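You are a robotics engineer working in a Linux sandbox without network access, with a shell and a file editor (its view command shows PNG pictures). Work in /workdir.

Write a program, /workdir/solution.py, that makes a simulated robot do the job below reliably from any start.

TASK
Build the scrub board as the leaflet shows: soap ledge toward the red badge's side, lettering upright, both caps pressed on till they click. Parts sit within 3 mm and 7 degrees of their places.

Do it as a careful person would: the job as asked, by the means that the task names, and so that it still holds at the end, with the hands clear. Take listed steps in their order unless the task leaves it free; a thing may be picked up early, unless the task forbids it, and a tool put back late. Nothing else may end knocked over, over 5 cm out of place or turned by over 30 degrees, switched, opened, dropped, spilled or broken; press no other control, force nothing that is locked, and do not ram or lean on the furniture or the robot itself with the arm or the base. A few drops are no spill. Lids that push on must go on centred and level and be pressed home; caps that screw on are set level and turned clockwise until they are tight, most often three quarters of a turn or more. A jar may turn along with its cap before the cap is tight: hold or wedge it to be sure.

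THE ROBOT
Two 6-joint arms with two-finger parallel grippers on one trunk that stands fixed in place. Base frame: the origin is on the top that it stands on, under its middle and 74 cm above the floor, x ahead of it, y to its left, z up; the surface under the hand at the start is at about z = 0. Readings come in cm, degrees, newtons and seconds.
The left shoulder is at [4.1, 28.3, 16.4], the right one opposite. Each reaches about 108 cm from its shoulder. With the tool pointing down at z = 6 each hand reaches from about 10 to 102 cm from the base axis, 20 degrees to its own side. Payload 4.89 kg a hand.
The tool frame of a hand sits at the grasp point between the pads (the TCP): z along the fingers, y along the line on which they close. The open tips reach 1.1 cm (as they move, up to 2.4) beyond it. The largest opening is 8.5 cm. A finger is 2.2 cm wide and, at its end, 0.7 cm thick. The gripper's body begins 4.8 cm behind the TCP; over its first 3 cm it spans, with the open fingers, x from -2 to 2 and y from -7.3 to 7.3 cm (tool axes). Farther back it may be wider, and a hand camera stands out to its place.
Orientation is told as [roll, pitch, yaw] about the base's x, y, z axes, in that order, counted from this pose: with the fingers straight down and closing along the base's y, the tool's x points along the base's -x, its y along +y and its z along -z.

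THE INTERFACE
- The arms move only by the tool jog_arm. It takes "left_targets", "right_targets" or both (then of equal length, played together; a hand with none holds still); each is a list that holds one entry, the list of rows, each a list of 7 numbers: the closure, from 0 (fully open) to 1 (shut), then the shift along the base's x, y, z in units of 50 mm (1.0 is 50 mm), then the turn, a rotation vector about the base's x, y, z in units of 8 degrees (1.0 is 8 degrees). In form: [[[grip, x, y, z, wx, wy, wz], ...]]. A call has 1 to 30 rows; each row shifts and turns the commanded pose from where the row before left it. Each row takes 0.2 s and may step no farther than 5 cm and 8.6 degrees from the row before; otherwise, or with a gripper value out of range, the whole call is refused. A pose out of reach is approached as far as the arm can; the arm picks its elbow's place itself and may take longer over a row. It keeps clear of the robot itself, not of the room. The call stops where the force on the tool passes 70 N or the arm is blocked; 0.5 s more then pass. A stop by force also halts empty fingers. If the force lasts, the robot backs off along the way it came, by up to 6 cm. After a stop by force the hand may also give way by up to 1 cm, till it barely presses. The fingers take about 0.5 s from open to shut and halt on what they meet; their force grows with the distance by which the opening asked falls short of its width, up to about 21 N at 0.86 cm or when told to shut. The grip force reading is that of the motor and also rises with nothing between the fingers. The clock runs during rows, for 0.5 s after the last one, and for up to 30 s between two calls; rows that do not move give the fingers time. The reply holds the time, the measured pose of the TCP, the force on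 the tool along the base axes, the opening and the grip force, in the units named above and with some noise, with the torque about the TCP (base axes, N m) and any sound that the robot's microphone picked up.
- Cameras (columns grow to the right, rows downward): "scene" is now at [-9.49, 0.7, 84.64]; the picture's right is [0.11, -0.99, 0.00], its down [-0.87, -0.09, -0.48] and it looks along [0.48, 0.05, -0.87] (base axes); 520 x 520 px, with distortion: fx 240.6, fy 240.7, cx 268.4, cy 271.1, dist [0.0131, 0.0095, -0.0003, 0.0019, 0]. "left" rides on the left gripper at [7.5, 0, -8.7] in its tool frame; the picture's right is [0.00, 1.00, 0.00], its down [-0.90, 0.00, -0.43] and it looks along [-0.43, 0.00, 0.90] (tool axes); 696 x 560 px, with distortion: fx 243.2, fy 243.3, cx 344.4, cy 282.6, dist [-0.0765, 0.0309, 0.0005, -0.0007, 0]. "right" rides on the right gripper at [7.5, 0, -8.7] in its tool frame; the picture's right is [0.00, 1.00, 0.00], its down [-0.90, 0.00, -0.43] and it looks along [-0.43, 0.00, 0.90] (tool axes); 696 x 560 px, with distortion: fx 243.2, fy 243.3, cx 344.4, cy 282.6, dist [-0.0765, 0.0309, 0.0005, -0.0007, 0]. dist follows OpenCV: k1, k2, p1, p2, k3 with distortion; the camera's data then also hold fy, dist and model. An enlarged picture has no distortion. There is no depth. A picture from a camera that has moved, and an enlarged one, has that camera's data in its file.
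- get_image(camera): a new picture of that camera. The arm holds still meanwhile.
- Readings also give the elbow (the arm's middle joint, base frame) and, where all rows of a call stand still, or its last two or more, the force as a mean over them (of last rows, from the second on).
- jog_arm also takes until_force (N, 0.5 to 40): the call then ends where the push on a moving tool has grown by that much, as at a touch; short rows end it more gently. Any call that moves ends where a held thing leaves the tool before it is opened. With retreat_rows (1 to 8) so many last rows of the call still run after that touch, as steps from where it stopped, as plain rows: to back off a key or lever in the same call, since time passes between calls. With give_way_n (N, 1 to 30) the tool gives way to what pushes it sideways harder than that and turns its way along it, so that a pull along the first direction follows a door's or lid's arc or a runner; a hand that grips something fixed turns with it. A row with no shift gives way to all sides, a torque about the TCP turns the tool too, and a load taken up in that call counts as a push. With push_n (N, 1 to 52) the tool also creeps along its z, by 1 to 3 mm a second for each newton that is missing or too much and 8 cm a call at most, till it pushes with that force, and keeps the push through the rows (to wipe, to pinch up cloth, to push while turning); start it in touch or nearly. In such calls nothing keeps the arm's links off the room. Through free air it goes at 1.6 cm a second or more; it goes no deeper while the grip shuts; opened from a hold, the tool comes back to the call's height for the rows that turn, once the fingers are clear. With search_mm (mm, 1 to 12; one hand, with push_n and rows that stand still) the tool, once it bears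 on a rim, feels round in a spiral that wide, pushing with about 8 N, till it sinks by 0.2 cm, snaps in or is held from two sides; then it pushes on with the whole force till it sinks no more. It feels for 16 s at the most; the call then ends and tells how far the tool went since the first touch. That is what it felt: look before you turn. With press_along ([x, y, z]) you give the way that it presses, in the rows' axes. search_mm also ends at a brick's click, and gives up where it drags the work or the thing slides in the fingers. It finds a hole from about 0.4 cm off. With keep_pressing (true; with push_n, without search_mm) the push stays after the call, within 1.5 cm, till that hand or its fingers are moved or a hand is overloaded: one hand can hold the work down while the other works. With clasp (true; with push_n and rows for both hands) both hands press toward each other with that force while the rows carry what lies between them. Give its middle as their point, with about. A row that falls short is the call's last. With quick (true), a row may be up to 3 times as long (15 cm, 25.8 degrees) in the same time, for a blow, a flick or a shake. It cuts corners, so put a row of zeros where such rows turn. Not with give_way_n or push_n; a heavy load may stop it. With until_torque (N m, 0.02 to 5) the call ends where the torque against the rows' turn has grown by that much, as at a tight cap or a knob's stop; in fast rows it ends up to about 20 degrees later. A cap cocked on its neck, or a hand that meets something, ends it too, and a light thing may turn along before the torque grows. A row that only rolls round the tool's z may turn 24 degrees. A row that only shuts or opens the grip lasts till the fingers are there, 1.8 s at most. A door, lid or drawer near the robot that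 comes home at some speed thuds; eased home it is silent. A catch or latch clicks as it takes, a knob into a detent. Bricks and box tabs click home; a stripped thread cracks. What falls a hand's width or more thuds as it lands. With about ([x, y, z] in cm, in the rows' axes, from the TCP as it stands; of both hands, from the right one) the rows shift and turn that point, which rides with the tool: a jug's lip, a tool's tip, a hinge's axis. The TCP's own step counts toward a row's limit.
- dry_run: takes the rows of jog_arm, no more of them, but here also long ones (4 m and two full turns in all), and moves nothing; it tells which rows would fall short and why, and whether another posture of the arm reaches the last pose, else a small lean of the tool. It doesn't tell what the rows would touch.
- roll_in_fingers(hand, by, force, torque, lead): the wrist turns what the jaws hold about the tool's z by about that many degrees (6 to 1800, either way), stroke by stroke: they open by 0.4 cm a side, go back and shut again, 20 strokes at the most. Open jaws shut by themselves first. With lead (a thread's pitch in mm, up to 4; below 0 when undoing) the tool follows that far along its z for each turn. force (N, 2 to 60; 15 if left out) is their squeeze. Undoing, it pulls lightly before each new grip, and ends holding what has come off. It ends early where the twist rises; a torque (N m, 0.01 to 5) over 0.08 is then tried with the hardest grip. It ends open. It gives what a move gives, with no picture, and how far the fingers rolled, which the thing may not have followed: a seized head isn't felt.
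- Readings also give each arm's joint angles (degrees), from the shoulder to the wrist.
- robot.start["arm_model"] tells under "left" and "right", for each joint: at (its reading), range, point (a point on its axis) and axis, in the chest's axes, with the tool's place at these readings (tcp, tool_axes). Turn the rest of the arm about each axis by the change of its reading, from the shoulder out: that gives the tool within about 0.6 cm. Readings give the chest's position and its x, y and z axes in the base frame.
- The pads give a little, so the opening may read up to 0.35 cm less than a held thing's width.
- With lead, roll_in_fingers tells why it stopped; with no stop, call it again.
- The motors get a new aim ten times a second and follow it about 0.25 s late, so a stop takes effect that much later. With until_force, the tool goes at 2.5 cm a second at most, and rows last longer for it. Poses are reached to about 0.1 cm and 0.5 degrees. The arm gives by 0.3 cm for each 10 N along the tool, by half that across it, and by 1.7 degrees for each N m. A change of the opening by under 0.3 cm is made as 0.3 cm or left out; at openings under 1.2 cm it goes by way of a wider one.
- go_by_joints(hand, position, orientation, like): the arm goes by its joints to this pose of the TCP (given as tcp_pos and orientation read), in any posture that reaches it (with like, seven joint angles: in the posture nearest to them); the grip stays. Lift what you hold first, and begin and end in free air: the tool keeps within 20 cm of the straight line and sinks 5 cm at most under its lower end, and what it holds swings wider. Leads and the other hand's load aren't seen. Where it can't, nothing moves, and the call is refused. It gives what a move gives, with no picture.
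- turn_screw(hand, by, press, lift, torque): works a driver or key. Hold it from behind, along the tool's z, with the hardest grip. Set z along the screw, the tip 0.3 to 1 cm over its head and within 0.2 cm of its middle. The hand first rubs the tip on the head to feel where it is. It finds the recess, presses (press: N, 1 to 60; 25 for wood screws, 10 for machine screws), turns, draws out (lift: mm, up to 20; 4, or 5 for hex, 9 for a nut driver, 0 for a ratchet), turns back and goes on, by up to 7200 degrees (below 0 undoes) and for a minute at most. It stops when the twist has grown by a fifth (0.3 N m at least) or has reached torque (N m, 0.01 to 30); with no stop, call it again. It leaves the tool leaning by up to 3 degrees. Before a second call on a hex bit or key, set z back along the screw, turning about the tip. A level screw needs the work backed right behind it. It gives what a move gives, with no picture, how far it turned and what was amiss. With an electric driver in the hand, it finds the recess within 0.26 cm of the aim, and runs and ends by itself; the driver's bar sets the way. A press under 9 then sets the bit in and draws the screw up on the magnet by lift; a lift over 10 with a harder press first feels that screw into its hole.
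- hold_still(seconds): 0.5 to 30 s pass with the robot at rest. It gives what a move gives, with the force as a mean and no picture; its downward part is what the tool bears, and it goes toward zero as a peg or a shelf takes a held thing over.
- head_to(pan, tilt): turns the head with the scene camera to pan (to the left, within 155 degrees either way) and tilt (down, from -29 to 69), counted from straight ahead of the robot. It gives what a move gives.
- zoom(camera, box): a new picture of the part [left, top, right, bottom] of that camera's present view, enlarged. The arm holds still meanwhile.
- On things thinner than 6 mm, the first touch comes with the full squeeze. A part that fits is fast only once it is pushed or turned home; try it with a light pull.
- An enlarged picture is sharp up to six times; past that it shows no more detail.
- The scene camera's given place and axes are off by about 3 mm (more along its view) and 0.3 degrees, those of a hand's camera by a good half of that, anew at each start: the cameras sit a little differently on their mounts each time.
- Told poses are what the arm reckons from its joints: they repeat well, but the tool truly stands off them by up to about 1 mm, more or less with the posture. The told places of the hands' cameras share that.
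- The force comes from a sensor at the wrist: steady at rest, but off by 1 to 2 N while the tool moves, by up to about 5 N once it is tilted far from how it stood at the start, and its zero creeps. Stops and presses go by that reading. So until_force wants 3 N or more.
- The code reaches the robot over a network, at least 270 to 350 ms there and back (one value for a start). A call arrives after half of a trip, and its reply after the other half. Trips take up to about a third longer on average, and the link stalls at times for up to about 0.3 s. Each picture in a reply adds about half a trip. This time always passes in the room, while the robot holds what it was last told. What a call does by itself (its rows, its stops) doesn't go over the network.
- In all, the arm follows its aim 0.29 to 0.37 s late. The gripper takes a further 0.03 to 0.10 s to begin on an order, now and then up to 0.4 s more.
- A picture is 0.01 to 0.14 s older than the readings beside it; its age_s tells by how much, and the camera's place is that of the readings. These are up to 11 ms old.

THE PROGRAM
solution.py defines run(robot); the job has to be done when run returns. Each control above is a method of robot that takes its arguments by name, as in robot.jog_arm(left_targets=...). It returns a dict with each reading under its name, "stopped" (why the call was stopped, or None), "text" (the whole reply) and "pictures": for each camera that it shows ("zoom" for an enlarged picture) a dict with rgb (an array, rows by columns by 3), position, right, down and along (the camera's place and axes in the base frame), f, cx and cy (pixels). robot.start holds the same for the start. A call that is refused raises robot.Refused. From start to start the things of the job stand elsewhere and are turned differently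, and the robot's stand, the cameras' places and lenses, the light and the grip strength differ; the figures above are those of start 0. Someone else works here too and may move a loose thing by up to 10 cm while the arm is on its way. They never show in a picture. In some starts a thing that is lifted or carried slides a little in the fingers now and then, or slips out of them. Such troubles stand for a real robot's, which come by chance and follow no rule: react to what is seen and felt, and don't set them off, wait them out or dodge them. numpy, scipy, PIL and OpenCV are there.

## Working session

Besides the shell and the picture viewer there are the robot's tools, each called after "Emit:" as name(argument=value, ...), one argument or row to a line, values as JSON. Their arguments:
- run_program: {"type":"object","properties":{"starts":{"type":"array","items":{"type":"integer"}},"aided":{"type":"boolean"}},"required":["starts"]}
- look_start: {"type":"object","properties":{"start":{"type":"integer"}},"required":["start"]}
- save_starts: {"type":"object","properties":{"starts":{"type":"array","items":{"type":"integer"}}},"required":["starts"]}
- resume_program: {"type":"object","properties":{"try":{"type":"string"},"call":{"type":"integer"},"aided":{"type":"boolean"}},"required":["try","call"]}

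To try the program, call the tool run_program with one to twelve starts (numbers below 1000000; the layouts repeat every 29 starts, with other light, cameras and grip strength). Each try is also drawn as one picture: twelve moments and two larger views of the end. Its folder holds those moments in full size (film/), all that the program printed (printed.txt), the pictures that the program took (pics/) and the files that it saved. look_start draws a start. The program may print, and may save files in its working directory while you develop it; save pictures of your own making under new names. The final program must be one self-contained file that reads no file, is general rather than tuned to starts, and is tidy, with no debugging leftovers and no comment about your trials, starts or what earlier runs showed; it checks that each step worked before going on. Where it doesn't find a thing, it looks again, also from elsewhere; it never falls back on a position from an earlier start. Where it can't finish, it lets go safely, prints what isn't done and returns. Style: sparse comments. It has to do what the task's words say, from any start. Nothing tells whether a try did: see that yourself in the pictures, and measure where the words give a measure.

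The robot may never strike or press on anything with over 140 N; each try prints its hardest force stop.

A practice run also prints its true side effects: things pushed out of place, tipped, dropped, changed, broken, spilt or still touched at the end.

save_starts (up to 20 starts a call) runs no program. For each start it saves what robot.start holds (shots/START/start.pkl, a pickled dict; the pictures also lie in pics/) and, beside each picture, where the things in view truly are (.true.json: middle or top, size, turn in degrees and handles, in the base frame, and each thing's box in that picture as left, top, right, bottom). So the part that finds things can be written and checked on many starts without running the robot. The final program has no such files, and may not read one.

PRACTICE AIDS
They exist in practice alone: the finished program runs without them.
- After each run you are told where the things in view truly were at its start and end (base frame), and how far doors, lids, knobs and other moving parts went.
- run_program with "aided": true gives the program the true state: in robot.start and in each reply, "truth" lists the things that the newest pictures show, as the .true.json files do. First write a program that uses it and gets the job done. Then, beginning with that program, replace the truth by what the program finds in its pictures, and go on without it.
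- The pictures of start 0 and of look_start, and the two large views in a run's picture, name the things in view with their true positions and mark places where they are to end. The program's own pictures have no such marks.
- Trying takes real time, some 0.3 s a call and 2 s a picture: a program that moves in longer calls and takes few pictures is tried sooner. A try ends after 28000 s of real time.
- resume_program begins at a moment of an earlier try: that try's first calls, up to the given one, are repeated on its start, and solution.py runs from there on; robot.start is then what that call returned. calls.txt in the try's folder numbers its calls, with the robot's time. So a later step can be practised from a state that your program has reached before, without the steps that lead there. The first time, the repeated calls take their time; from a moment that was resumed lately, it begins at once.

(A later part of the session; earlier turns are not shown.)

View /workdir/tmp/a.png

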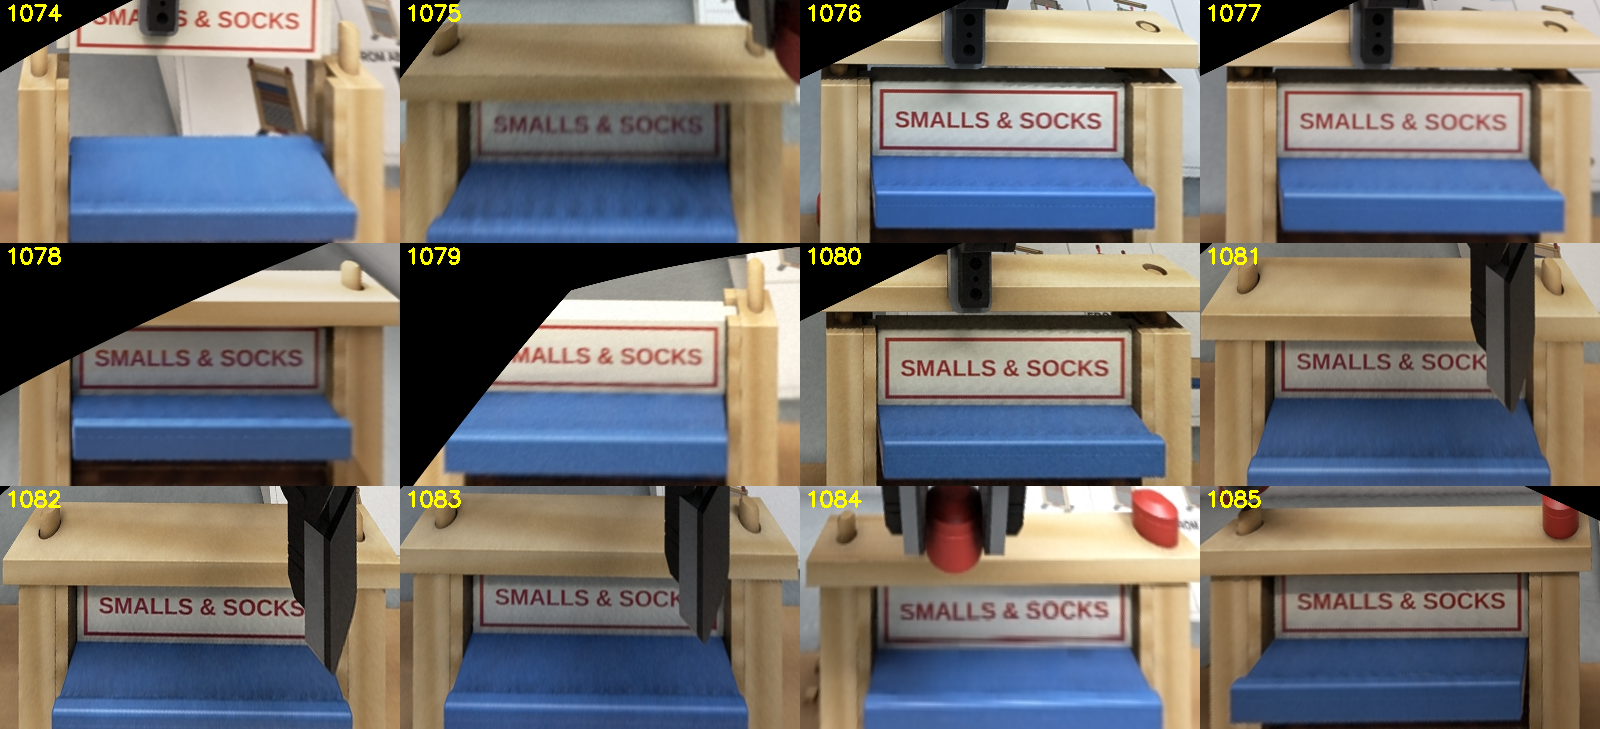

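View /workdir/runs/050_start1074/film.png

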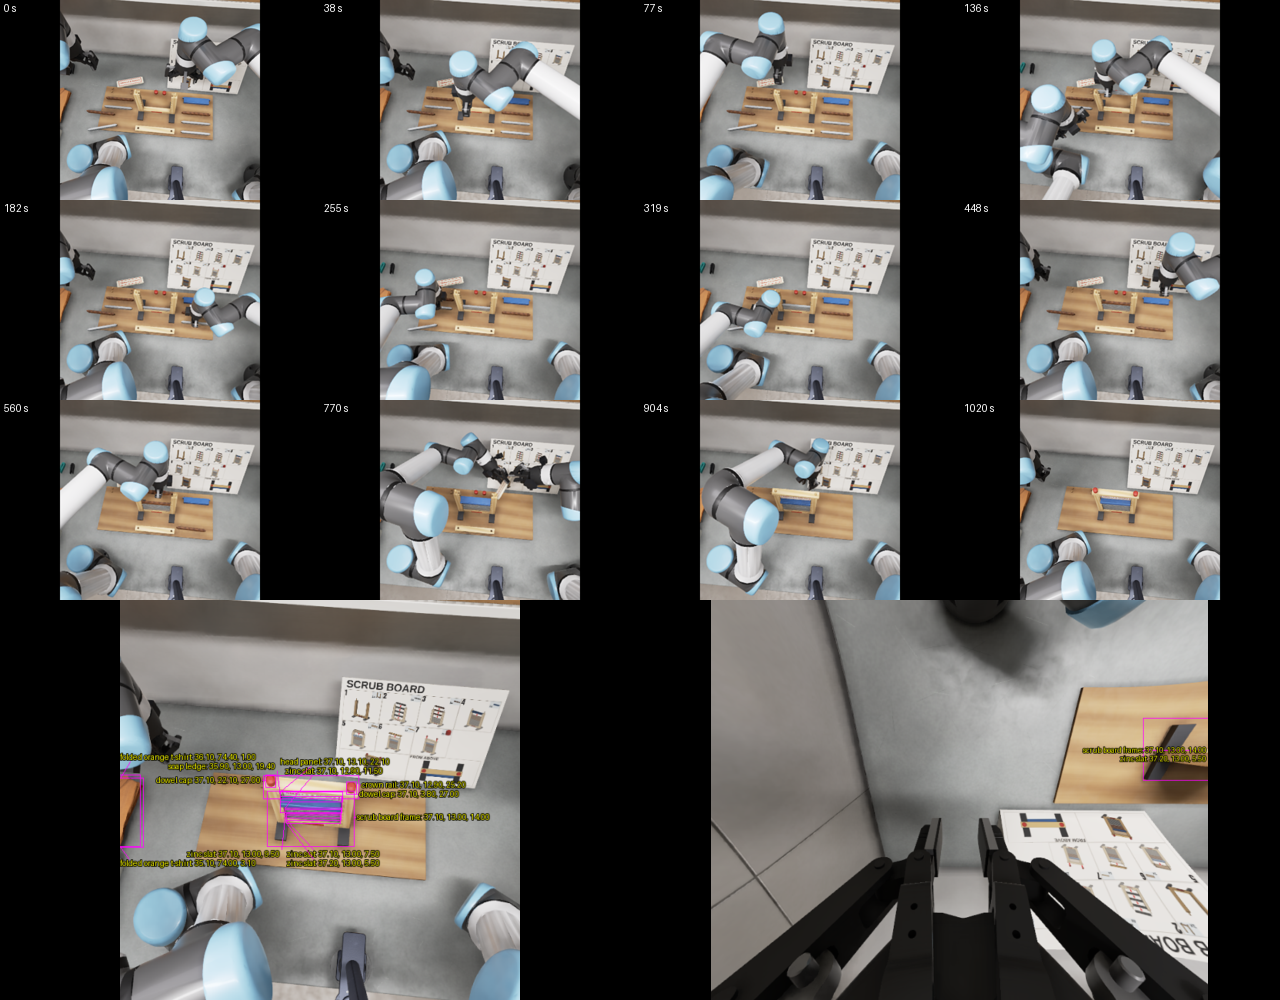

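Emit:
run_program(
  starts=[1086,1116,1117,1089,1090,1091,1092,1151,1123,1095,1096,1097],
)

```text
start 1086: the program ran to its end; ended at 1197 s after 456 calls; force stops 0; side effects: none; picture: runs/051_start1086/film.png
truly, at the start (base frame, cm): scrub board frame middle [37.1, 8.0, 14.0], turned -90.0 degrees; zinc slat middle [19.9, 24.4, 1.6], turned 3.0 degrees; zinc slat middle [31.9, -14.2, 1.9], turned -90.0 degrees; zinc slat middle [37.1, 30.2, 1.9], turned -90.0 degrees; zinc slat middle [26.3, -14.2, 1.9], turned -90.0 degrees; wooden slat middle [31.7, 30.2, 1.9], turned -90.0 degrees; wooden slat middle [37.5, -14.2, 1.9], turned -90.0 degrees; wooden slat middle [44.2, 31.3, 1.9], turned -92.0 degrees; soap ledge middle [45.4, -14.2, 1.9], turned -90.0 degrees; head panel middle [55.0, 10.1, 1.0], turned 108.0 degrees; crown rail middle [17.2, 5.1, 0.7], turned -105.0 degrees; dowel cap middle [31.5, 11.0, 2.0], turned -90.0 degrees; dowel cap middle [51.7, -5.6, 1.1], turned -85.0 degrees; filter board middle [60.0, 3.0, 68.5], turned -90.0 degrees; black peg middle [60.7, 64.0, 0.8], turned -82.0 degrees; teal peg middle [60.7, 70.5, 0.8], turned -96.0 degrees
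truly, at the end (base frame, cm): scrub board frame middle [37.1, 8.0, 14.0], turned -90.0 degrees; zinc slat middle [37.1, 8.0, 11.5], turned -90.0 degrees; zinc slat middle [37.1, 8.0, 9.5], turned -90.0 degrees; zinc slat middle [37.1, 8.1, 7.5], turned 90.0 degrees; zinc slat middle [37.1, 8.1, 5.5], turned -90.0 degrees; wooden slat middle [37.1, 7.9, 17.5], turned 90.0 degrees; wooden slat middle [37.1, 8.1, 15.5], turned -90.0 degrees; wooden slat middle [37.1, 7.9, 13.5], turned 90.0 degrees; soap ledge middle [36.0, 8.0, 19.4], turned -90.0 degrees; head panel middle [37.0, 8.1, 22.1], turned -90.0 degrees; crown rail middle [37.1, 8.0, 25.2], turned -90.0 degrees; dowel cap middle [37.1, -1.2, 27.0], turned -90.0 degrees; dowel cap middle [37.1, 17.1, 27.0], turned 103.0 degrees; folded orange t-shirt middle [35.1, 69.0, 3.1], turned -89.0 degrees; folded orange t-shirt middle [36.1, 69.4, 1.0], turned -91.0 degrees; scrub board leaflet middle [63.6, -23.0, 13.3], turned -90.0 degrees
Step 10: the rail is no longer where it was.
The scrub board is built.

start 1116: the program ran to its end; ended at 958 s after 380 calls; force stops 0; side effects: none; picture: runs/051_start1116/film.png
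truly, at the start (base frame, cm): scrub board frame middle [50.9, 15.7, 13.6], turned -176.0 degrees; zinc slat middle [16.6, 28.9, 1.0], turned -65.0 degrees; zinc slat middle [32.9, -9.1, 1.9], turned -89.0 degrees; zinc slat middle [37.8, 42.7, 1.9], turned 92.0 degrees; zinc slat middle [27.3, -9.2, 1.9], turned -89.0 degrees; wooden slat middle [31.9, 37.1, 1.9], turned -110.0 degrees; wooden slat middle [38.5, -9.0, 1.9], turned -89.0 degrees; wooden slat middle [43.3, 39.1, 1.9], turned -102.0 degrees; soap ledge middle [46.4, -8.9, 1.9], turned -89.0 degrees; head panel middle [48.5, 35.6, 3.1], turned -89.0 degrees; crown rail middle [16.1, 8.9, 0.7], turned 64.0 degrees; dowel cap middle [34.8, 15.2, 2.0], turned -176.0 degrees; dowel cap middle [43.5, 27.6, 2.0], turned 101.0 degrees; filter board middle [60.0, 8.0, 68.5], turned -90.0 degrees; filter head middle [60.0, 8.0, 77.2], turned -90.0 degrees; scrubber parts board middle [37.8, 13.2, 0.9], turned -89.0 degrees
truly, at the end (base frame, cm): scrub board frame middle [50.9, 15.7, 13.6], turned -176.0 degrees; zinc slat middle [50.9, 15.7, 11.1], turned 4.0 degrees; zinc slat middle [50.6, 15.8, 5.1], turned -176.0 degrees; zinc slat middle [50.8, 15.7, 9.1], turned -176.0 degrees; zinc slat middle [50.6, 15.7, 7.1], turned -176.0 degrees; wooden slat middle [51.0, 15.7, 15.1], turned -176.0 degrees; wooden slat middle [51.0, 15.7, 13.1], turned -176.0 degrees; wooden slat middle [51.2, 15.8, 17.0], turned 4.0 degrees; soap ledge middle [51.1, 16.9, 19.0], turned -176.0 degrees; head panel middle [51.3, 15.7, 21.6], turned -176.0 degrees; crown rail middle [51.5, 15.7, 24.8], turned -176.0 degrees; dowel cap middle [42.5, 15.1, 27.0], turned -173.0 degrees; dowel cap middle [60.7, 16.4, 26.1],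 turned 75.0 degrees; folded orange t-shirt middle [35.1, 74.0, 3.1], turned -89.0 degrees; folded orange t-shirt middle [36.1, 74.4, 1.0], turned -91.0 degrees; scrub board leaflet middle [63.2, -17.2, 13.3], turned -91.0 degrees
The scrub board is built.

start 1117: the program ran to its end; ended at 986 s after 421 calls; force stops 0; side effects: none; picture: runs/051_start1117/film.png
truly, at the start (base frame, cm): scrub board frame middle [47.7, 5.7, 13.6], turned -163.0 degrees; zinc slat middle [16.9, 28.9, 1.0], turned 118.0 degrees; zinc slat middle [31.9, -19.2, 1.9], turned -90.0 degrees; zinc slat middle [37.1, 25.2, 1.9], turned -90.0 degrees; zinc slat middle [26.3, -19.2, 1.9], turned -90.0 degrees; wooden slat middle [31.2, 27.8, 1.9], turned 84.0 degrees; wooden slat middle [37.5, -19.2, 1.9], turned -90.0 degrees; wooden slat middle [42.5, 25.2, 1.9], turned -90.0 degrees; soap ledge middle [45.4, -19.2, 1.9], turned -90.0 degrees; head panel middle [48.1, 25.2, 3.1], turned -90.0 degrees; crown rail middle [17.6, -6.6, 0.7], turned 75.0 degrees; dowel cap middle [31.5, 6.0, 2.0], turned -90.0 degrees; dowel cap middle [30.1, -3.3, 2.0], turned -180.0 degrees; filter board middle [60.0, -2.0, 68.5], turned -90.0 degrees; scrubber parts board middle [37.1, 3.0, 0.9], turned -90.0 degrees
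truly, at the end (base frame, cm): scrub board frame middle [47.7, 5.7, 13.6], turned -163.0 degrees; zinc slat middle [47.6, 5.7, 11.1], turned -163.0 degrees; zinc slat middle [47.3, 5.6, 5.1], turned -163.0 degrees; zinc slat middle [47.5, 5.6, 9.1], turned 17.0 degrees; zinc slat middle [47.3, 5.6, 7.1], turned -163.0 degrees; wooden slat middle [47.7, 5.7, 15.1], turned 17.0 degrees; wooden slat middle [47.7, 5.7, 13.1], turned -163.0 degrees; wooden slat middle [47.9, 5.8, 17.0], turned -163.0 degrees; soap ledge middle [47.6, 6.9, 19.0], turned -163.0 degrees; head panel middle [48.1, 5.8, 21.6], turned 17.0 degrees; crown rail middle [48.2, 5.9, 24.8], turned 17.0 degrees; dowel cap middle [57.0, 8.5, 26.2], turned -73.0 degrees; dowel cap middle [39.6, 3.2, 27.0], turned -177.0 degrees; folded orange t-shirt middle [35.1, 64.0, 3.1], turned -89.0 degrees; folded orange t-shirt middle [36.1, 64.4, 1.0], turned -91.0 degrees; scrub board leaflet middle [63.4, -30.2, 13.3], turned -94.0 degrees
Step 7: the grip on the wood failed.
The scrub board is built.

start 1089: the program ran to its end; ended at 1080 s after 444 calls; force stops 0; side effects: none; picture: runs/051_start1089/film.png
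truly, at the start (base frame, cm): scrub board frame middle [37.5, 2.9, 14.0], turned -90.0 degrees; zinc slat middle [17.2, 18.7, 1.0], turned 85.0 degrees; zinc slat middle [32.4, -19.3, 1.9], turned -90.0 degrees; zinc slat middle [37.2, 28.8, 1.9], turned 106.0 degrees; zinc slat middle [26.8, -19.3, 1.9], turned -90.0 degrees; wooden slat middle [31.9, 25.1, 1.9], turned -90.0 degrees; wooden slat middle [38.0, -19.3, 1.9], turned -90.0 degrees; wooden slat middle [42.7, 25.2, 1.9], turned -90.0 degrees; soap ledge middle [45.9, -19.2, 1.9], turned -90.0 degrees; head panel middle [53.6, 27.7, 1.2], turned -128.0 degrees; crown rail middle [15.7, -2.5, 0.7], turned 104.0 degrees; dowel cap middle [50.7, -0.8, 2.0], turned -64.0 degrees; dowel cap middle [31.9, -0.1, 2.0], turned -90.0 degrees; scrubber parts board middle [37.5, 2.9, 0.9], turned -90.0 degrees
truly, at the end (base frame, cm): scrub board frame middle [37.5, 2.9, 14.0], turned -90.0 degrees; zinc slat middle [37.5, 2.9, 11.5], turned 90.0 degrees; zinc slat middle [37.4, 3.0, 7.5], turned -90.0 degrees; zinc slat middle [37.4, 2.9, 9.5], turned 90.0 degrees; zinc slat middle [37.5, 3.0, 5.5], turned -90.0 degrees; wooden slat middle [37.5, 3.0, 13.5], turned -89.0 degrees; wooden slat middle [37.4, 3.0, 15.5], turned -90.0 degrees; wooden slat middle [37.5, 3.0, 17.5], turned -90.0 degrees; soap ledge middle [36.3, 2.9, 19.4], turned -90.0 degrees; head panel middle [37.4, 3.0, 22.1], turned -90.0 degrees; crown rail middle [37.4, 2.9, 25.2], turned -90.0 degrees; dowel cap middle [37.4, 12.1, 27.0], turned -34.0 degrees; dowel cap middle [37.5, -6.2, 27.0], turned -89.0 degrees; folded orange t-shirt middle [35.1, 64.0, 3.1], turned -89.0 degrees; scrub board leaflet middle [64.2, -30.0, 13.3],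 turned -90.0 degrees
Step 1: the zinc slipped out.
The scrub board is built.

start 1090: the program ran to its end; ended at 1310 s after 486 calls; force stops 0; side effects: none; picture: runs/051_start1090/film.png
truly, at the start (base frame, cm): scrub board frame middle [37.1, 3.0, 14.0], turned -90.0 degrees; zinc slat middle [25.3, 32.5, 1.9], turned 89.0 degrees; zinc slat middle [31.9, -19.2, 1.9], turned -90.0 degrees; zinc slat middle [37.2, 31.0, 1.9], turned 104.0 degrees; zinc slat middle [26.3, -19.2, 1.9], turned -90.0 degrees; wooden slat middle [31.2, 30.7, 1.9], turned -79.0 degrees; wooden slat middle [37.5, -19.2, 1.9], turned -90.0 degrees; wooden slat middle [42.5, 25.2, 1.9], turned -90.0 degrees; soap ledge middle [45.4, -19.2, 1.9], turned -90.0 degrees; head panel middle [48.1, 25.2, 3.1], turned -90.0 degrees; crown rail middle [24.6, 2.2, 1.6], turned -89.0 degrees; dowel cap middle [48.9, 1.6, 2.0], turned 49.0 degrees; dowel cap middle [31.5, 0.0, 2.0], turned -90.0 degrees; scrubber parts board middle [37.1, 3.0, 0.9], turned -90.0 degrees
truly, at the end (base frame, cm): scrub board frame middle [37.1, 3.0, 14.0], turned -90.0 degrees; zinc slat middle [37.1, 2.9, 11.5], turned 90.0 degrees; zinc slat middle [37.1, 3.0, 9.5], turned -90.0 degrees; zinc slat middle [37.1, 2.9, 5.5], turned 90.0 degrees; zinc slat middle [37.1, 3.0, 7.5], turned -90.0 degrees; wooden slat middle [37.1, 3.0, 13.5], turned -90.0 degrees; wooden slat middle [37.1, 3.0, 15.5], turned -90.0 degrees; wooden slat middle [37.1, 3.0, 17.5], turned -90.0 degrees; soap ledge middle [36.0, 3.1, 19.4], turned -90.0 degrees; head panel middle [37.1, 3.0, 22.1], turned -90.0 degrees; crown rail middle [37.1, 2.9, 25.2], turned -90.0 degrees; dowel cap middle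 [37.1, -6.1, 27.0], turned 49.0 degrees; dowel cap middle [37.1, 12.2, 27.0], turned -30.0 degrees; folded orange t-shirt middle [35.1, 64.0, 3.1], turned -89.0 degrees; folded orange t-shirt middle [36.1, 64.4, 1.0], turned -91.0 degrees; scrub board leaflet middle [63.0, -26.6, 13.3], turned -88.0 degrees
Step 1: the zinc slipped out.
Step 1: the grip on the zinc failed.
The scrub board is built.

start 1091: the program ran to its end; ended at 971 s after 372 calls; force stops 0; side effects: none; picture: runs/051_start1091/film.png
truly, at the start (base frame, cm): scrub board frame middle [32.1, 8.0, 14.0], turned -90.0 degrees; zinc slat middle [21.3, 30.2, 1.9], turned -90.0 degrees; zinc slat middle [26.9, -14.2, 1.9], turned -90.0 degrees; zinc slat middle [32.1, 30.2, 1.9], turned -90.0 degrees; zinc slat middle [21.3, -14.2, 1.9], turned -90.0 degrees; wooden slat middle [27.2, 37.3, 1.9], turned 78.0 degrees; wooden slat middle [32.5, -14.2, 1.9], turned -90.0 degrees; wooden slat middle [47.2, 13.7, 1.0], turned 87.0 degrees; soap ledge middle [40.4, -14.2, 1.9], turned -90.0 degrees; head panel middle [43.1, 30.2, 3.1], turned -90.0 degrees; crown rail middle [19.5, 6.0, 1.6], turned -100.0 degrees; dowel cap middle [26.5, 11.0, 2.0], turned -90.0 degrees; dowel cap middle [26.5, 5.0, 2.0], turned -90.0 degrees; filter board middle [55.0, 3.0, 68.5], turned -90.0 degrees; scrubber parts board middle [32.1, 8.0, 0.9], turned -90.0 degrees; scrub board leaflet middle [59.9, -26.6, 13.3], turned -90.0 degrees
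truly, at the end (base frame, cm): scrub board frame middle [32.1, 8.0, 14.0], turned -90.0 degrees; zinc slat middle [32.1, 8.0, 11.5], turned -90.0 degrees; zinc slat middle [32.1, 8.0, 9.5], turned -90.0 degrees; zinc slat middle [32.1, 8.0, 7.5], turned 90.0 degrees; zinc slat middle [32.1, 8.0, 5.5], turned -90.0 degrees; wooden slat middle [32.1, 8.0, 17.5], turned 90.0 degrees; wooden slat middle [32.1, 8.0, 13.5], turned -90.0 degrees; wooden slat middle [32.1, 8.0, 15.5], turned 90.0 degrees; soap ledge middle [31.0, 8.1, 19.4], turned -90.0 degrees; head panel middle [32.1, 8.0, 22.1], turned 90.0 degrees; crown rail middle [32.1, 7.9, 25.2], turned -90.0 degrees; dowel cap middle [32.1, -1.2, 27.0], turned -151.0 degrees; dowel cap middle [32.1, 17.1, 27.0], turned -91.0 degrees; scrub board leaflet middle [59.9, -26.6, 13.3], turned -90.0 degrees; black peg middle [55.7, 64.0, 0.8], turned -82.0 degrees
The scrub board is built.

start 1092: the program ran to its end; ended at 972 s after 378 calls; force stops 0; side effects: none; picture: runs/051_start1092/film.png
truly, at the start (base frame, cm): scrub board frame middle [37.1, 3.0, 14.0], turned -90.0 degrees; zinc slat middle [19.0, 21.7, 1.6], turned 9.0 degrees; zinc slat middle [31.9, -19.2, 1.9], turned -90.0 degrees; zinc slat middle [37.1, 25.2, 1.9], turned -90.0 degrees; zinc slat middle [26.3, -19.2, 1.9], turned -90.0 degrees; wooden slat middle [31.7, 25.2, 1.9], turned -90.0 degrees; wooden slat middle [37.5, -19.2, 1.9], turned -90.0 degrees; wooden slat middle [40.0, 30.0, 1.9], turned 92.0 degrees; soap ledge middle [45.4, -19.2, 1.9], turned -90.0 degrees; head panel middle [52.0, 20.0, 2.9], turned 46.0 degrees; crown rail middle [22.4, 1.3, 1.4], turned 81.0 degrees; dowel cap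 middle [50.2, -0.6, 2.0], turned 85.0 degrees; dowel cap middle [31.5, 0.0, 2.0], turned -90.0 degrees; scrub board leaflet middle [62.2, -27.1, 13.3], turned -90.0 degrees; scrubber parts board middle [37.1, 3.0, 0.9], turned -90.0 degrees
truly, at the end (base frame, cm): scrub board frame middle [37.1, 3.0, 14.0], turned -90.0 degrees; zinc slat middle [37.1, 2.9, 9.5], turned -90.0 degrees; zinc slat middle [37.1, 2.9, 5.5], turned -90.0 degrees; zinc slat middle [37.1, 3.0, 11.5], turned -90.0 degrees; zinc slat middle [37.1, 3.0, 7.5], turned -90.0 degrees; wooden slat middle [37.1, 3.0, 13.5], turned -90.0 degrees; wooden slat middle [37.1, 3.0, 15.5], turned -90.0 degrees; wooden slat middle [37.1, 3.0, 17.5], turned -90.0 degrees; soap ledge middle [35.9, 2.9, 19.4], turned -90.0 degrees; head panel middle [37.1, 2.9, 22.1], turned -90.0 degrees; crown rail middle [37.1, 2.9, 25.2], turned 90.0 degrees; dowel cap middle [37.1, -6.2, 27.0], turned 86.0 degrees; dowel cap middle [37.1, 12.1, 27.0], turned -91.0 degrees; scrub board leaflet middle [62.2, -27.1, 13.3], turned -90.0 degrees; black peg middle [60.7, 59.0, 0.8], turned -82.0 degrees
The scrub board is built.

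start 1151: the program ran to its end; ended at 1777 s after 670 calls; force stops 0; side effects: none; picture: runs/051_start1151/film.png
truly, at the start (base frame, cm): scrub board frame middle [25.5, 2.3, 14.0], turned -88.0 degrees; zinc slat middle [9.5, 26.5, 1.7], turned 39.0 degrees; zinc slat middle [21.0, -20.0, 1.9], turned -88.0 degrees; zinc slat middle [24.7, 34.0, 1.9], turned 93.0 degrees; zinc slat middle [15.4, -20.2, 1.9], turned -88.0 degrees; wooden slat middle [19.4, 24.3, 1.9], turned -88.0 degrees; wooden slat middle [26.6, -19.9, 1.9], turned -88.0 degrees; wooden slat middle [30.2, 24.7, 1.9], turned -88.0 degrees; soap ledge middle [34.5, -19.6, 1.9], turned -88.0 degrees; head panel middle [42.6, 17.9, 0.6], turned -99.0 degrees; crown rail middle [14.5, 2.0, 1.6], turned -88.0 degrees; dowel cap middle [42.6, -14.8, 1.2], turned -148.0 degrees; dowel cap middle [36.5, 3.3, 2.0], turned -90.0 degrees; scrub board leaflet middle [53.8, -28.4, 13.3], turned -88.0 degrees; scrubber parts board middle [25.5, 2.3, 0.9], turned -88.0 degrees; filter board middle [50.0, -2.0, 68.5], turned -90.0 degrees
truly, at the end (base frame, cm): scrub board frame middle [25.5, 2.3, 14.0], turned -88.0 degrees; zinc slat middle [25.5, 2.3, 11.5], turned 91.0 degrees; zinc slat middle [25.5, 2.3, 9.5], turned -88.0 degrees; zinc slat middle [25.5, 2.3, 7.5], turned -88.0 degrees; zinc slat middle [25.5, 2.4, 5.5], turned -88.0 degrees; wooden slat middle [25.5, 2.3, 15.5], turned -88.0 degrees; wooden slat middle [25.5, 2.4, 17.5], turned 92.0 degrees; wooden slat middle [25.5, 2.3, 13.5], turned -88.0 degrees; soap ledge middle [24.4, 2.4, 19.4], turned -88.0 degrees; head panel middle [25.5, 2.4, 22.1], turned 92.0 degrees; crown rail middle [25.5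, 2.3, 25.2], turned 92.0 degrees; dowel cap middle [25.8, -6.8, 27.0], turned -136.0 degrees; dowel cap middle [25.2, 11.5, 27.0], turned -89.0 degrees; scrub board leaflet middle [53.8, -28.4, 13.3], turned -88.0 degrees; black peg middle [50.7, 59.0, 0.8], turned -82.0 degrees; folded orange t-shirt middle [25.1, 64.0, 3.1], turned -89.0 degrees
Step 1: the zinc slipped out.
Step 2: the zinc slipped out.
Step 6: the wood slipped out.
The scrub board is built.

start 1123: the program ran to its end; ended at 1076 s after 402 calls; force stops 0; side effects: none; picture: runs/051_start1123/film.png
truly, at the start (base frame, cm): scrub board frame middle [26.3, 3.6, 14.0], turned -88.0 degrees; zinc slat middle [4.3, 21.7, 1.0], turned -113.0 degrees; zinc slat middle [22.1, -18.8, 1.9], turned -88.0 degrees; zinc slat middle [25.4, 25.8, 1.9], turned -88.0 degrees; zinc slat middle [16.5, -19.0, 1.9], turned -88.0 degrees; wooden slat middle [19.7, 29.6, 1.9], turned 111.0 degrees; wooden slat middle [27.7, -18.6, 1.9], turned -88.0 degrees; wooden slat middle [30.8, 26.0, 1.9], turned -88.0 degrees; soap ledge middle [35.6, -18.2, 1.9], turned -88.0 degrees; head panel middle [41.6, 26.8, 1.5], turned -52.0 degrees; crown rail middle [12.4, 1.1, 1.5], turned -89.0 degrees; dowel cap middle [20.6, 6.4, 2.0], turned -88.0 degrees; dowel cap middle [39.0, 4.6, 2.0], turned -147.0 degrees; scrub board leaflet middle [54.0, -24.9, 13.3], turned -90.0 degrees; filter board middle [50.0, -2.0, 68.5], turned -90.0 degrees; scrubber parts board middle [26.3, 3.6, 0.9], turned -88.0 degrees
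truly, at the end (base frame, cm): scrub board frame middle [26.3, 3.6, 14.0], turned -88.0 degrees; zinc slat middle [26.3, 3.7, 9.5], turned -88.0 degrees; zinc slat middle [26.3, 3.5, 7.5], turned -88.0 degrees; zinc slat middle [26.3, 3.6, 11.5], turned 93.0 degrees; zinc slat middle [26.3, 3.6, 5.5], turned -88.0 degrees; wooden slat middle [26.3, 3.6, 17.5], turned 92.0 degrees; wooden slat middle [26.4, 3.6, 13.5], turned -88.0 degrees; wooden slat middle [26.3, 3.5, 15.5], turned -88.0 degrees; soap ledge middle [25.2, 3.6, 19.4], turned -88.0 degrees; head panel middle [26.3, 3.6, 22.1], turned 92.0 degrees; crown rail middle [26.3, 3.6, 25.2], turned -88.0 degrees; dowel cap middle [26.7, -5.5, 27.0], turned -116.0 degrees; dowel cap middle [25.9, 12.7, 27.1], turned -144.0 degrees; scrub board leaflet middle [54.0, -24.9, 13.3], turned -90.0 degrees; black peg middle [50.7, 59.0, 0.8], turned -82.0 degrees; folded orange t-shirt middle [25.1, 64.0, 3.1], turned -89.0 degrees
The scrub board is built.

start 1095: the program ran to its end; ended at 1029 s after 425 calls; force stops 0; side effects: none; picture: runs/051_start1095/film.png
truly, at the start (base frame, cm): scrub board frame middle [32.1, 8.0, 14.0], turned -90.0 degrees; zinc slat middle [10.3, 22.3, 1.0], turned 150.0 degrees; zinc slat middle [26.9, -14.2, 1.9], turned -90.0 degrees; zinc slat middle [32.1, 30.2, 1.9], turned -90.0 degrees; zinc slat middle [21.3, -14.2, 1.9], turned -90.0 degrees; wooden slat middle [26.7, 30.2, 1.9], turned -90.0 degrees; wooden slat middle [32.5, -14.2, 1.9], turned -90.0 degrees; wooden slat middle [38.1, 27.9, 1.9], turned -104.0 degrees; soap ledge middle [40.4, -14.2, 1.9], turned -90.0 degrees; head panel middle [43.1, 30.2, 3.1], turned -90.0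 degrees; crown rail middle [21.1, 8.0, 1.6], turned -90.0 degrees; dowel cap middle [43.3, 14.6, 2.0], turned -92.0 degrees; dowel cap middle [43.9, -3.2, 2.0], turned 42.0 degrees; scrub board leaflet middle [57.3, -18.9, 13.3], turned -89.0 degrees; black peg middle [55.7, 64.0, 0.8], turned -82.0 degrees; filter board middle [55.0, 3.0, 68.5], turned -90.0 degrees
truly, at the end (base frame, cm): scrub board frame middle [32.1, 8.0, 14.0], turned -90.0 degrees; zinc slat middle [32.1, 8.0, 11.5], turned -90.0 degrees; zinc slat middle [32.1, 8.1, 7.5], turned -90.0 degrees; zinc slat middle [32.1, 8.1, 9.5], turned 90.0 degrees; zinc slat middle [32.1, 8.1, 5.5], turned -90.0 degrees; wooden slat middle [32.1, 8.0, 15.5], turned -90.0 degrees; wooden slat middle [32.1, 8.1, 13.5], turned -90.0 degrees; wooden slat middle [32.1, 8.0, 17.5], turned 90.0 degrees; soap ledge middle [30.9, 8.1, 19.4], turned -90.0 degrees; head panel middle [32.1, 8.0, 22.1], turned 90.0 degrees; crown rail middle [32.1, 8.0, 25.2], turned -90.0 degrees; dowel cap middle [32.1, -1.1, 27.0], turned -108.0 degrees; dowel cap middle [32.1, 17.2, 27.1], turned 72.0 degrees; folded orange t-shirt middle [30.1, 69.0, 3.1], turned -89.0 degrees; scrub board leaflet middle [57.3, -18.9, 13.3], turned -89.0 degrees; folded orange t-shirt middle [31.1, 69.4, 1.0], turned -91.0 degrees
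Step 4: the grip on the zinc failed.
The scrub board is built.

start 1096: the program ran to its end; ended at 943 s after 388 calls; force stops 0; side effects: none; picture: runs/051_start1096/film.png
truly, at the start (base frame, cm): scrub board frame middle [32.1, 8.0, 14.0], turned -90.0 degrees; zinc slat middle [17.9, 23.5, 1.8], turned -117.0 degrees; zinc slat middle [26.9, -14.2, 1.9], turned -90.0 degrees; zinc slat middle [32.1, 30.2, 1.9], turned -90.0 degrees; zinc slat middle [21.3, -14.2, 1.9], turned -90.0 degrees; wooden slat middle [26.7, 30.2, 1.9], turned -90.0 degrees; wooden slat middle [32.5, -14.2, 1.9], turned -90.0 degrees; wooden slat middle [38.6, 33.6, 1.9], turned -76.0 degrees; soap ledge middle [40.4, -14.2, 1.9], turned -90.0 degrees; head panel middle [45.5, 32.9, 3.1], turned 95.0 degrees; crown rail middle [13.0, -5.5, 0.7], turned -68.0 degrees; dowel cap middle [16.3, 10.2, 1.1], turned -105.0 degrees; dowel cap middle [42.0, 6.8, 2.0], turned -177.0 degrees; filter board middle [55.0, 3.0, 68.5], turned -90.0 degrees; scrap tray middle [55.0, 25.5, 70.4], turned -90.0 degrees; scrub board leaflet middle [59.5, -25.0, 13.3], turned -91.0 degrees
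truly, at the end (base frame, cm): scrub board frame middle [32.1, 8.0, 14.0], turned -90.0 degrees; zinc slat middle [32.1, 7.9, 11.5], turned -90.0 degrees; zinc slat middle [32.2, 8.1, 7.5], turned -90.0 degrees; zinc slat middle [32.1, 8.0, 9.5], turned 90.0 degrees; zinc slat middle [32.1, 8.1, 5.5], turned -90.0 degrees; wooden slat middle [32.1, 8.0, 17.5], turned -90.0 degrees; wooden slat middle [32.1, 8.0, 15.5], turned -90.0 degrees; wooden slat middle [32.1, 7.9, 13.5], turned 90.0 degrees; soap ledge middle [31.0, 8.0, 19.4], turned -90.0 degrees; head panel middle [32.1, 8.0, 22.1], turned -90.0 degrees; crown rail middle [32.2, 8.0, 25.2], turned -90.0 degrees; dowel cap middle [32.1, 17.2, 27.0], turned -113.0 degrees; dowel cap middle [32.1, -1.1, 27.0], turned -178.0 degrees; scrub board leaflet middle [59.5, -25.0, 13.3], turned -91.0 degrees; folded orange t-shirt middle [30.1, 69.0, 3.1], turned -89.0 degrees; folded orange t-shirt middle [31.1, 69.4, 1.0], turned -91.0 degrees
The scrub board is built.

start 1097: the program ran to its end; ended at 1168 s after 469 calls; force stops 0; side effects: none; picture: runs/051_start1097/film.png
truly, at the start (base frame, cm): scrub board frame middle [32.1, 8.0, 14.0], turned -90.0 degrees; zinc slat middle [15.6, 27.4, 1.7], turned 14.0 degrees; zinc slat middle [26.9, -14.2, 1.9], turned -90.0 degrees; zinc slat middle [32.1, 30.2, 1.9], turned -90.0 degrees; zinc slat middle [21.3, -14.2, 1.9], turned -90.0 degrees; wooden slat middle [17.6, 20.5, 1.8], turned -179.0 degrees; wooden slat middle [32.5, -14.2, 1.9], turned -90.0 degrees; wooden slat middle [42.6, 31.6, 1.9], turned 129.0 degrees; soap ledge middle [40.4, -14.2, 1.9], turned -90.0 degrees; head panel middle [46.5, 16.1, 3.0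], turned -140.0 degrees; crown rail middle [11.8, -5.2, 0.7], turned -107.0 degrees; dowel cap middle [17.1, 11.6, 1.1], turned -98.0 degrees; dowel cap middle [45.2, -10.3, 2.0], turned -112.0 degrees; scrub board leaflet middle [59.3, -21.4, 13.3], turned -88.0 degrees; filter board middle [55.0, 3.0, 68.5], turned -90.0 degrees; clogged cartridge middle [55.1, -17.1, 72.8], turned -69.0 degrees
truly, at the end (base frame, cm): scrub board frame middle [32.1, 8.0, 14.0], turned -90.0 degrees; zinc slat middle [32.1, 8.0, 11.5], turned 90.0 degrees; zinc slat middle [32.1, 8.1, 7.5], turned -90.0 degrees; zinc slat middle [32.1, 7.9, 9.5], turned 90.0 degrees; zinc slat middle [32.1, 8.0, 5.5], turned -90.0 degrees; wooden slat middle [32.1, 7.9, 17.5], turned 90.0 degrees; wooden slat middle [32.0, 7.9, 15.5], turned -90.0 degrees; wooden slat middle [32.1, 8.0, 13.5], turned 90.0 degrees; soap ledge middle [31.0, 8.0, 19.4], turned -90.0 degrees; head panel middle [32.1, 7.9, 22.1], turned 90.0 degrees; crown rail middle [32.1, 7.9, 25.2], turned 90.0 degrees; dowel cap middle [32.1, -1.1, 27.1], turned -147.0 degrees; dowel cap middle [32.1, 17.2, 27.0], turned -82.0 degrees; folded orange t-shirt middle [30.1, 69.0, 3.1], turned -89.0 degrees; scrub board leaflet middle [59.3, -21.4, 13.3], turned -88.0 degrees; folded orange t-shirt middle [31.1, 69.4, 1.0], turned -91.0 degrees
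Step 2: the zinc is no longer where it was.
The scrub board is built.
```

```bash
cd /workdir && python3 dev/faces.py 051 && cat runs/05[01]_start*/printed.txt | sed 's/^Step [0-9]*: //' | sort | uniq -c; echo "tries with a slip:"; grep -l slipped runs/05[01]_start*/printed.txt | wc -l
```

```text
     24 The scrub board is built.
      1 the cap slipped out.
      1 the grip on the wood failed.
      3 the grip on the zinc failed.
      2 the ledge is no longer where it was.
      3 the ledge slipped out.
      1 the rail is no longer where it was.
      1 the rail slipped out.
      1 the wood is no longer where it was.
      4 the wood slipped out.
      1 the zinc had to be raked out.
      1 the zinc is no longer where it was.
     10 the zinc slipped out.
tries with a slip:
8
```

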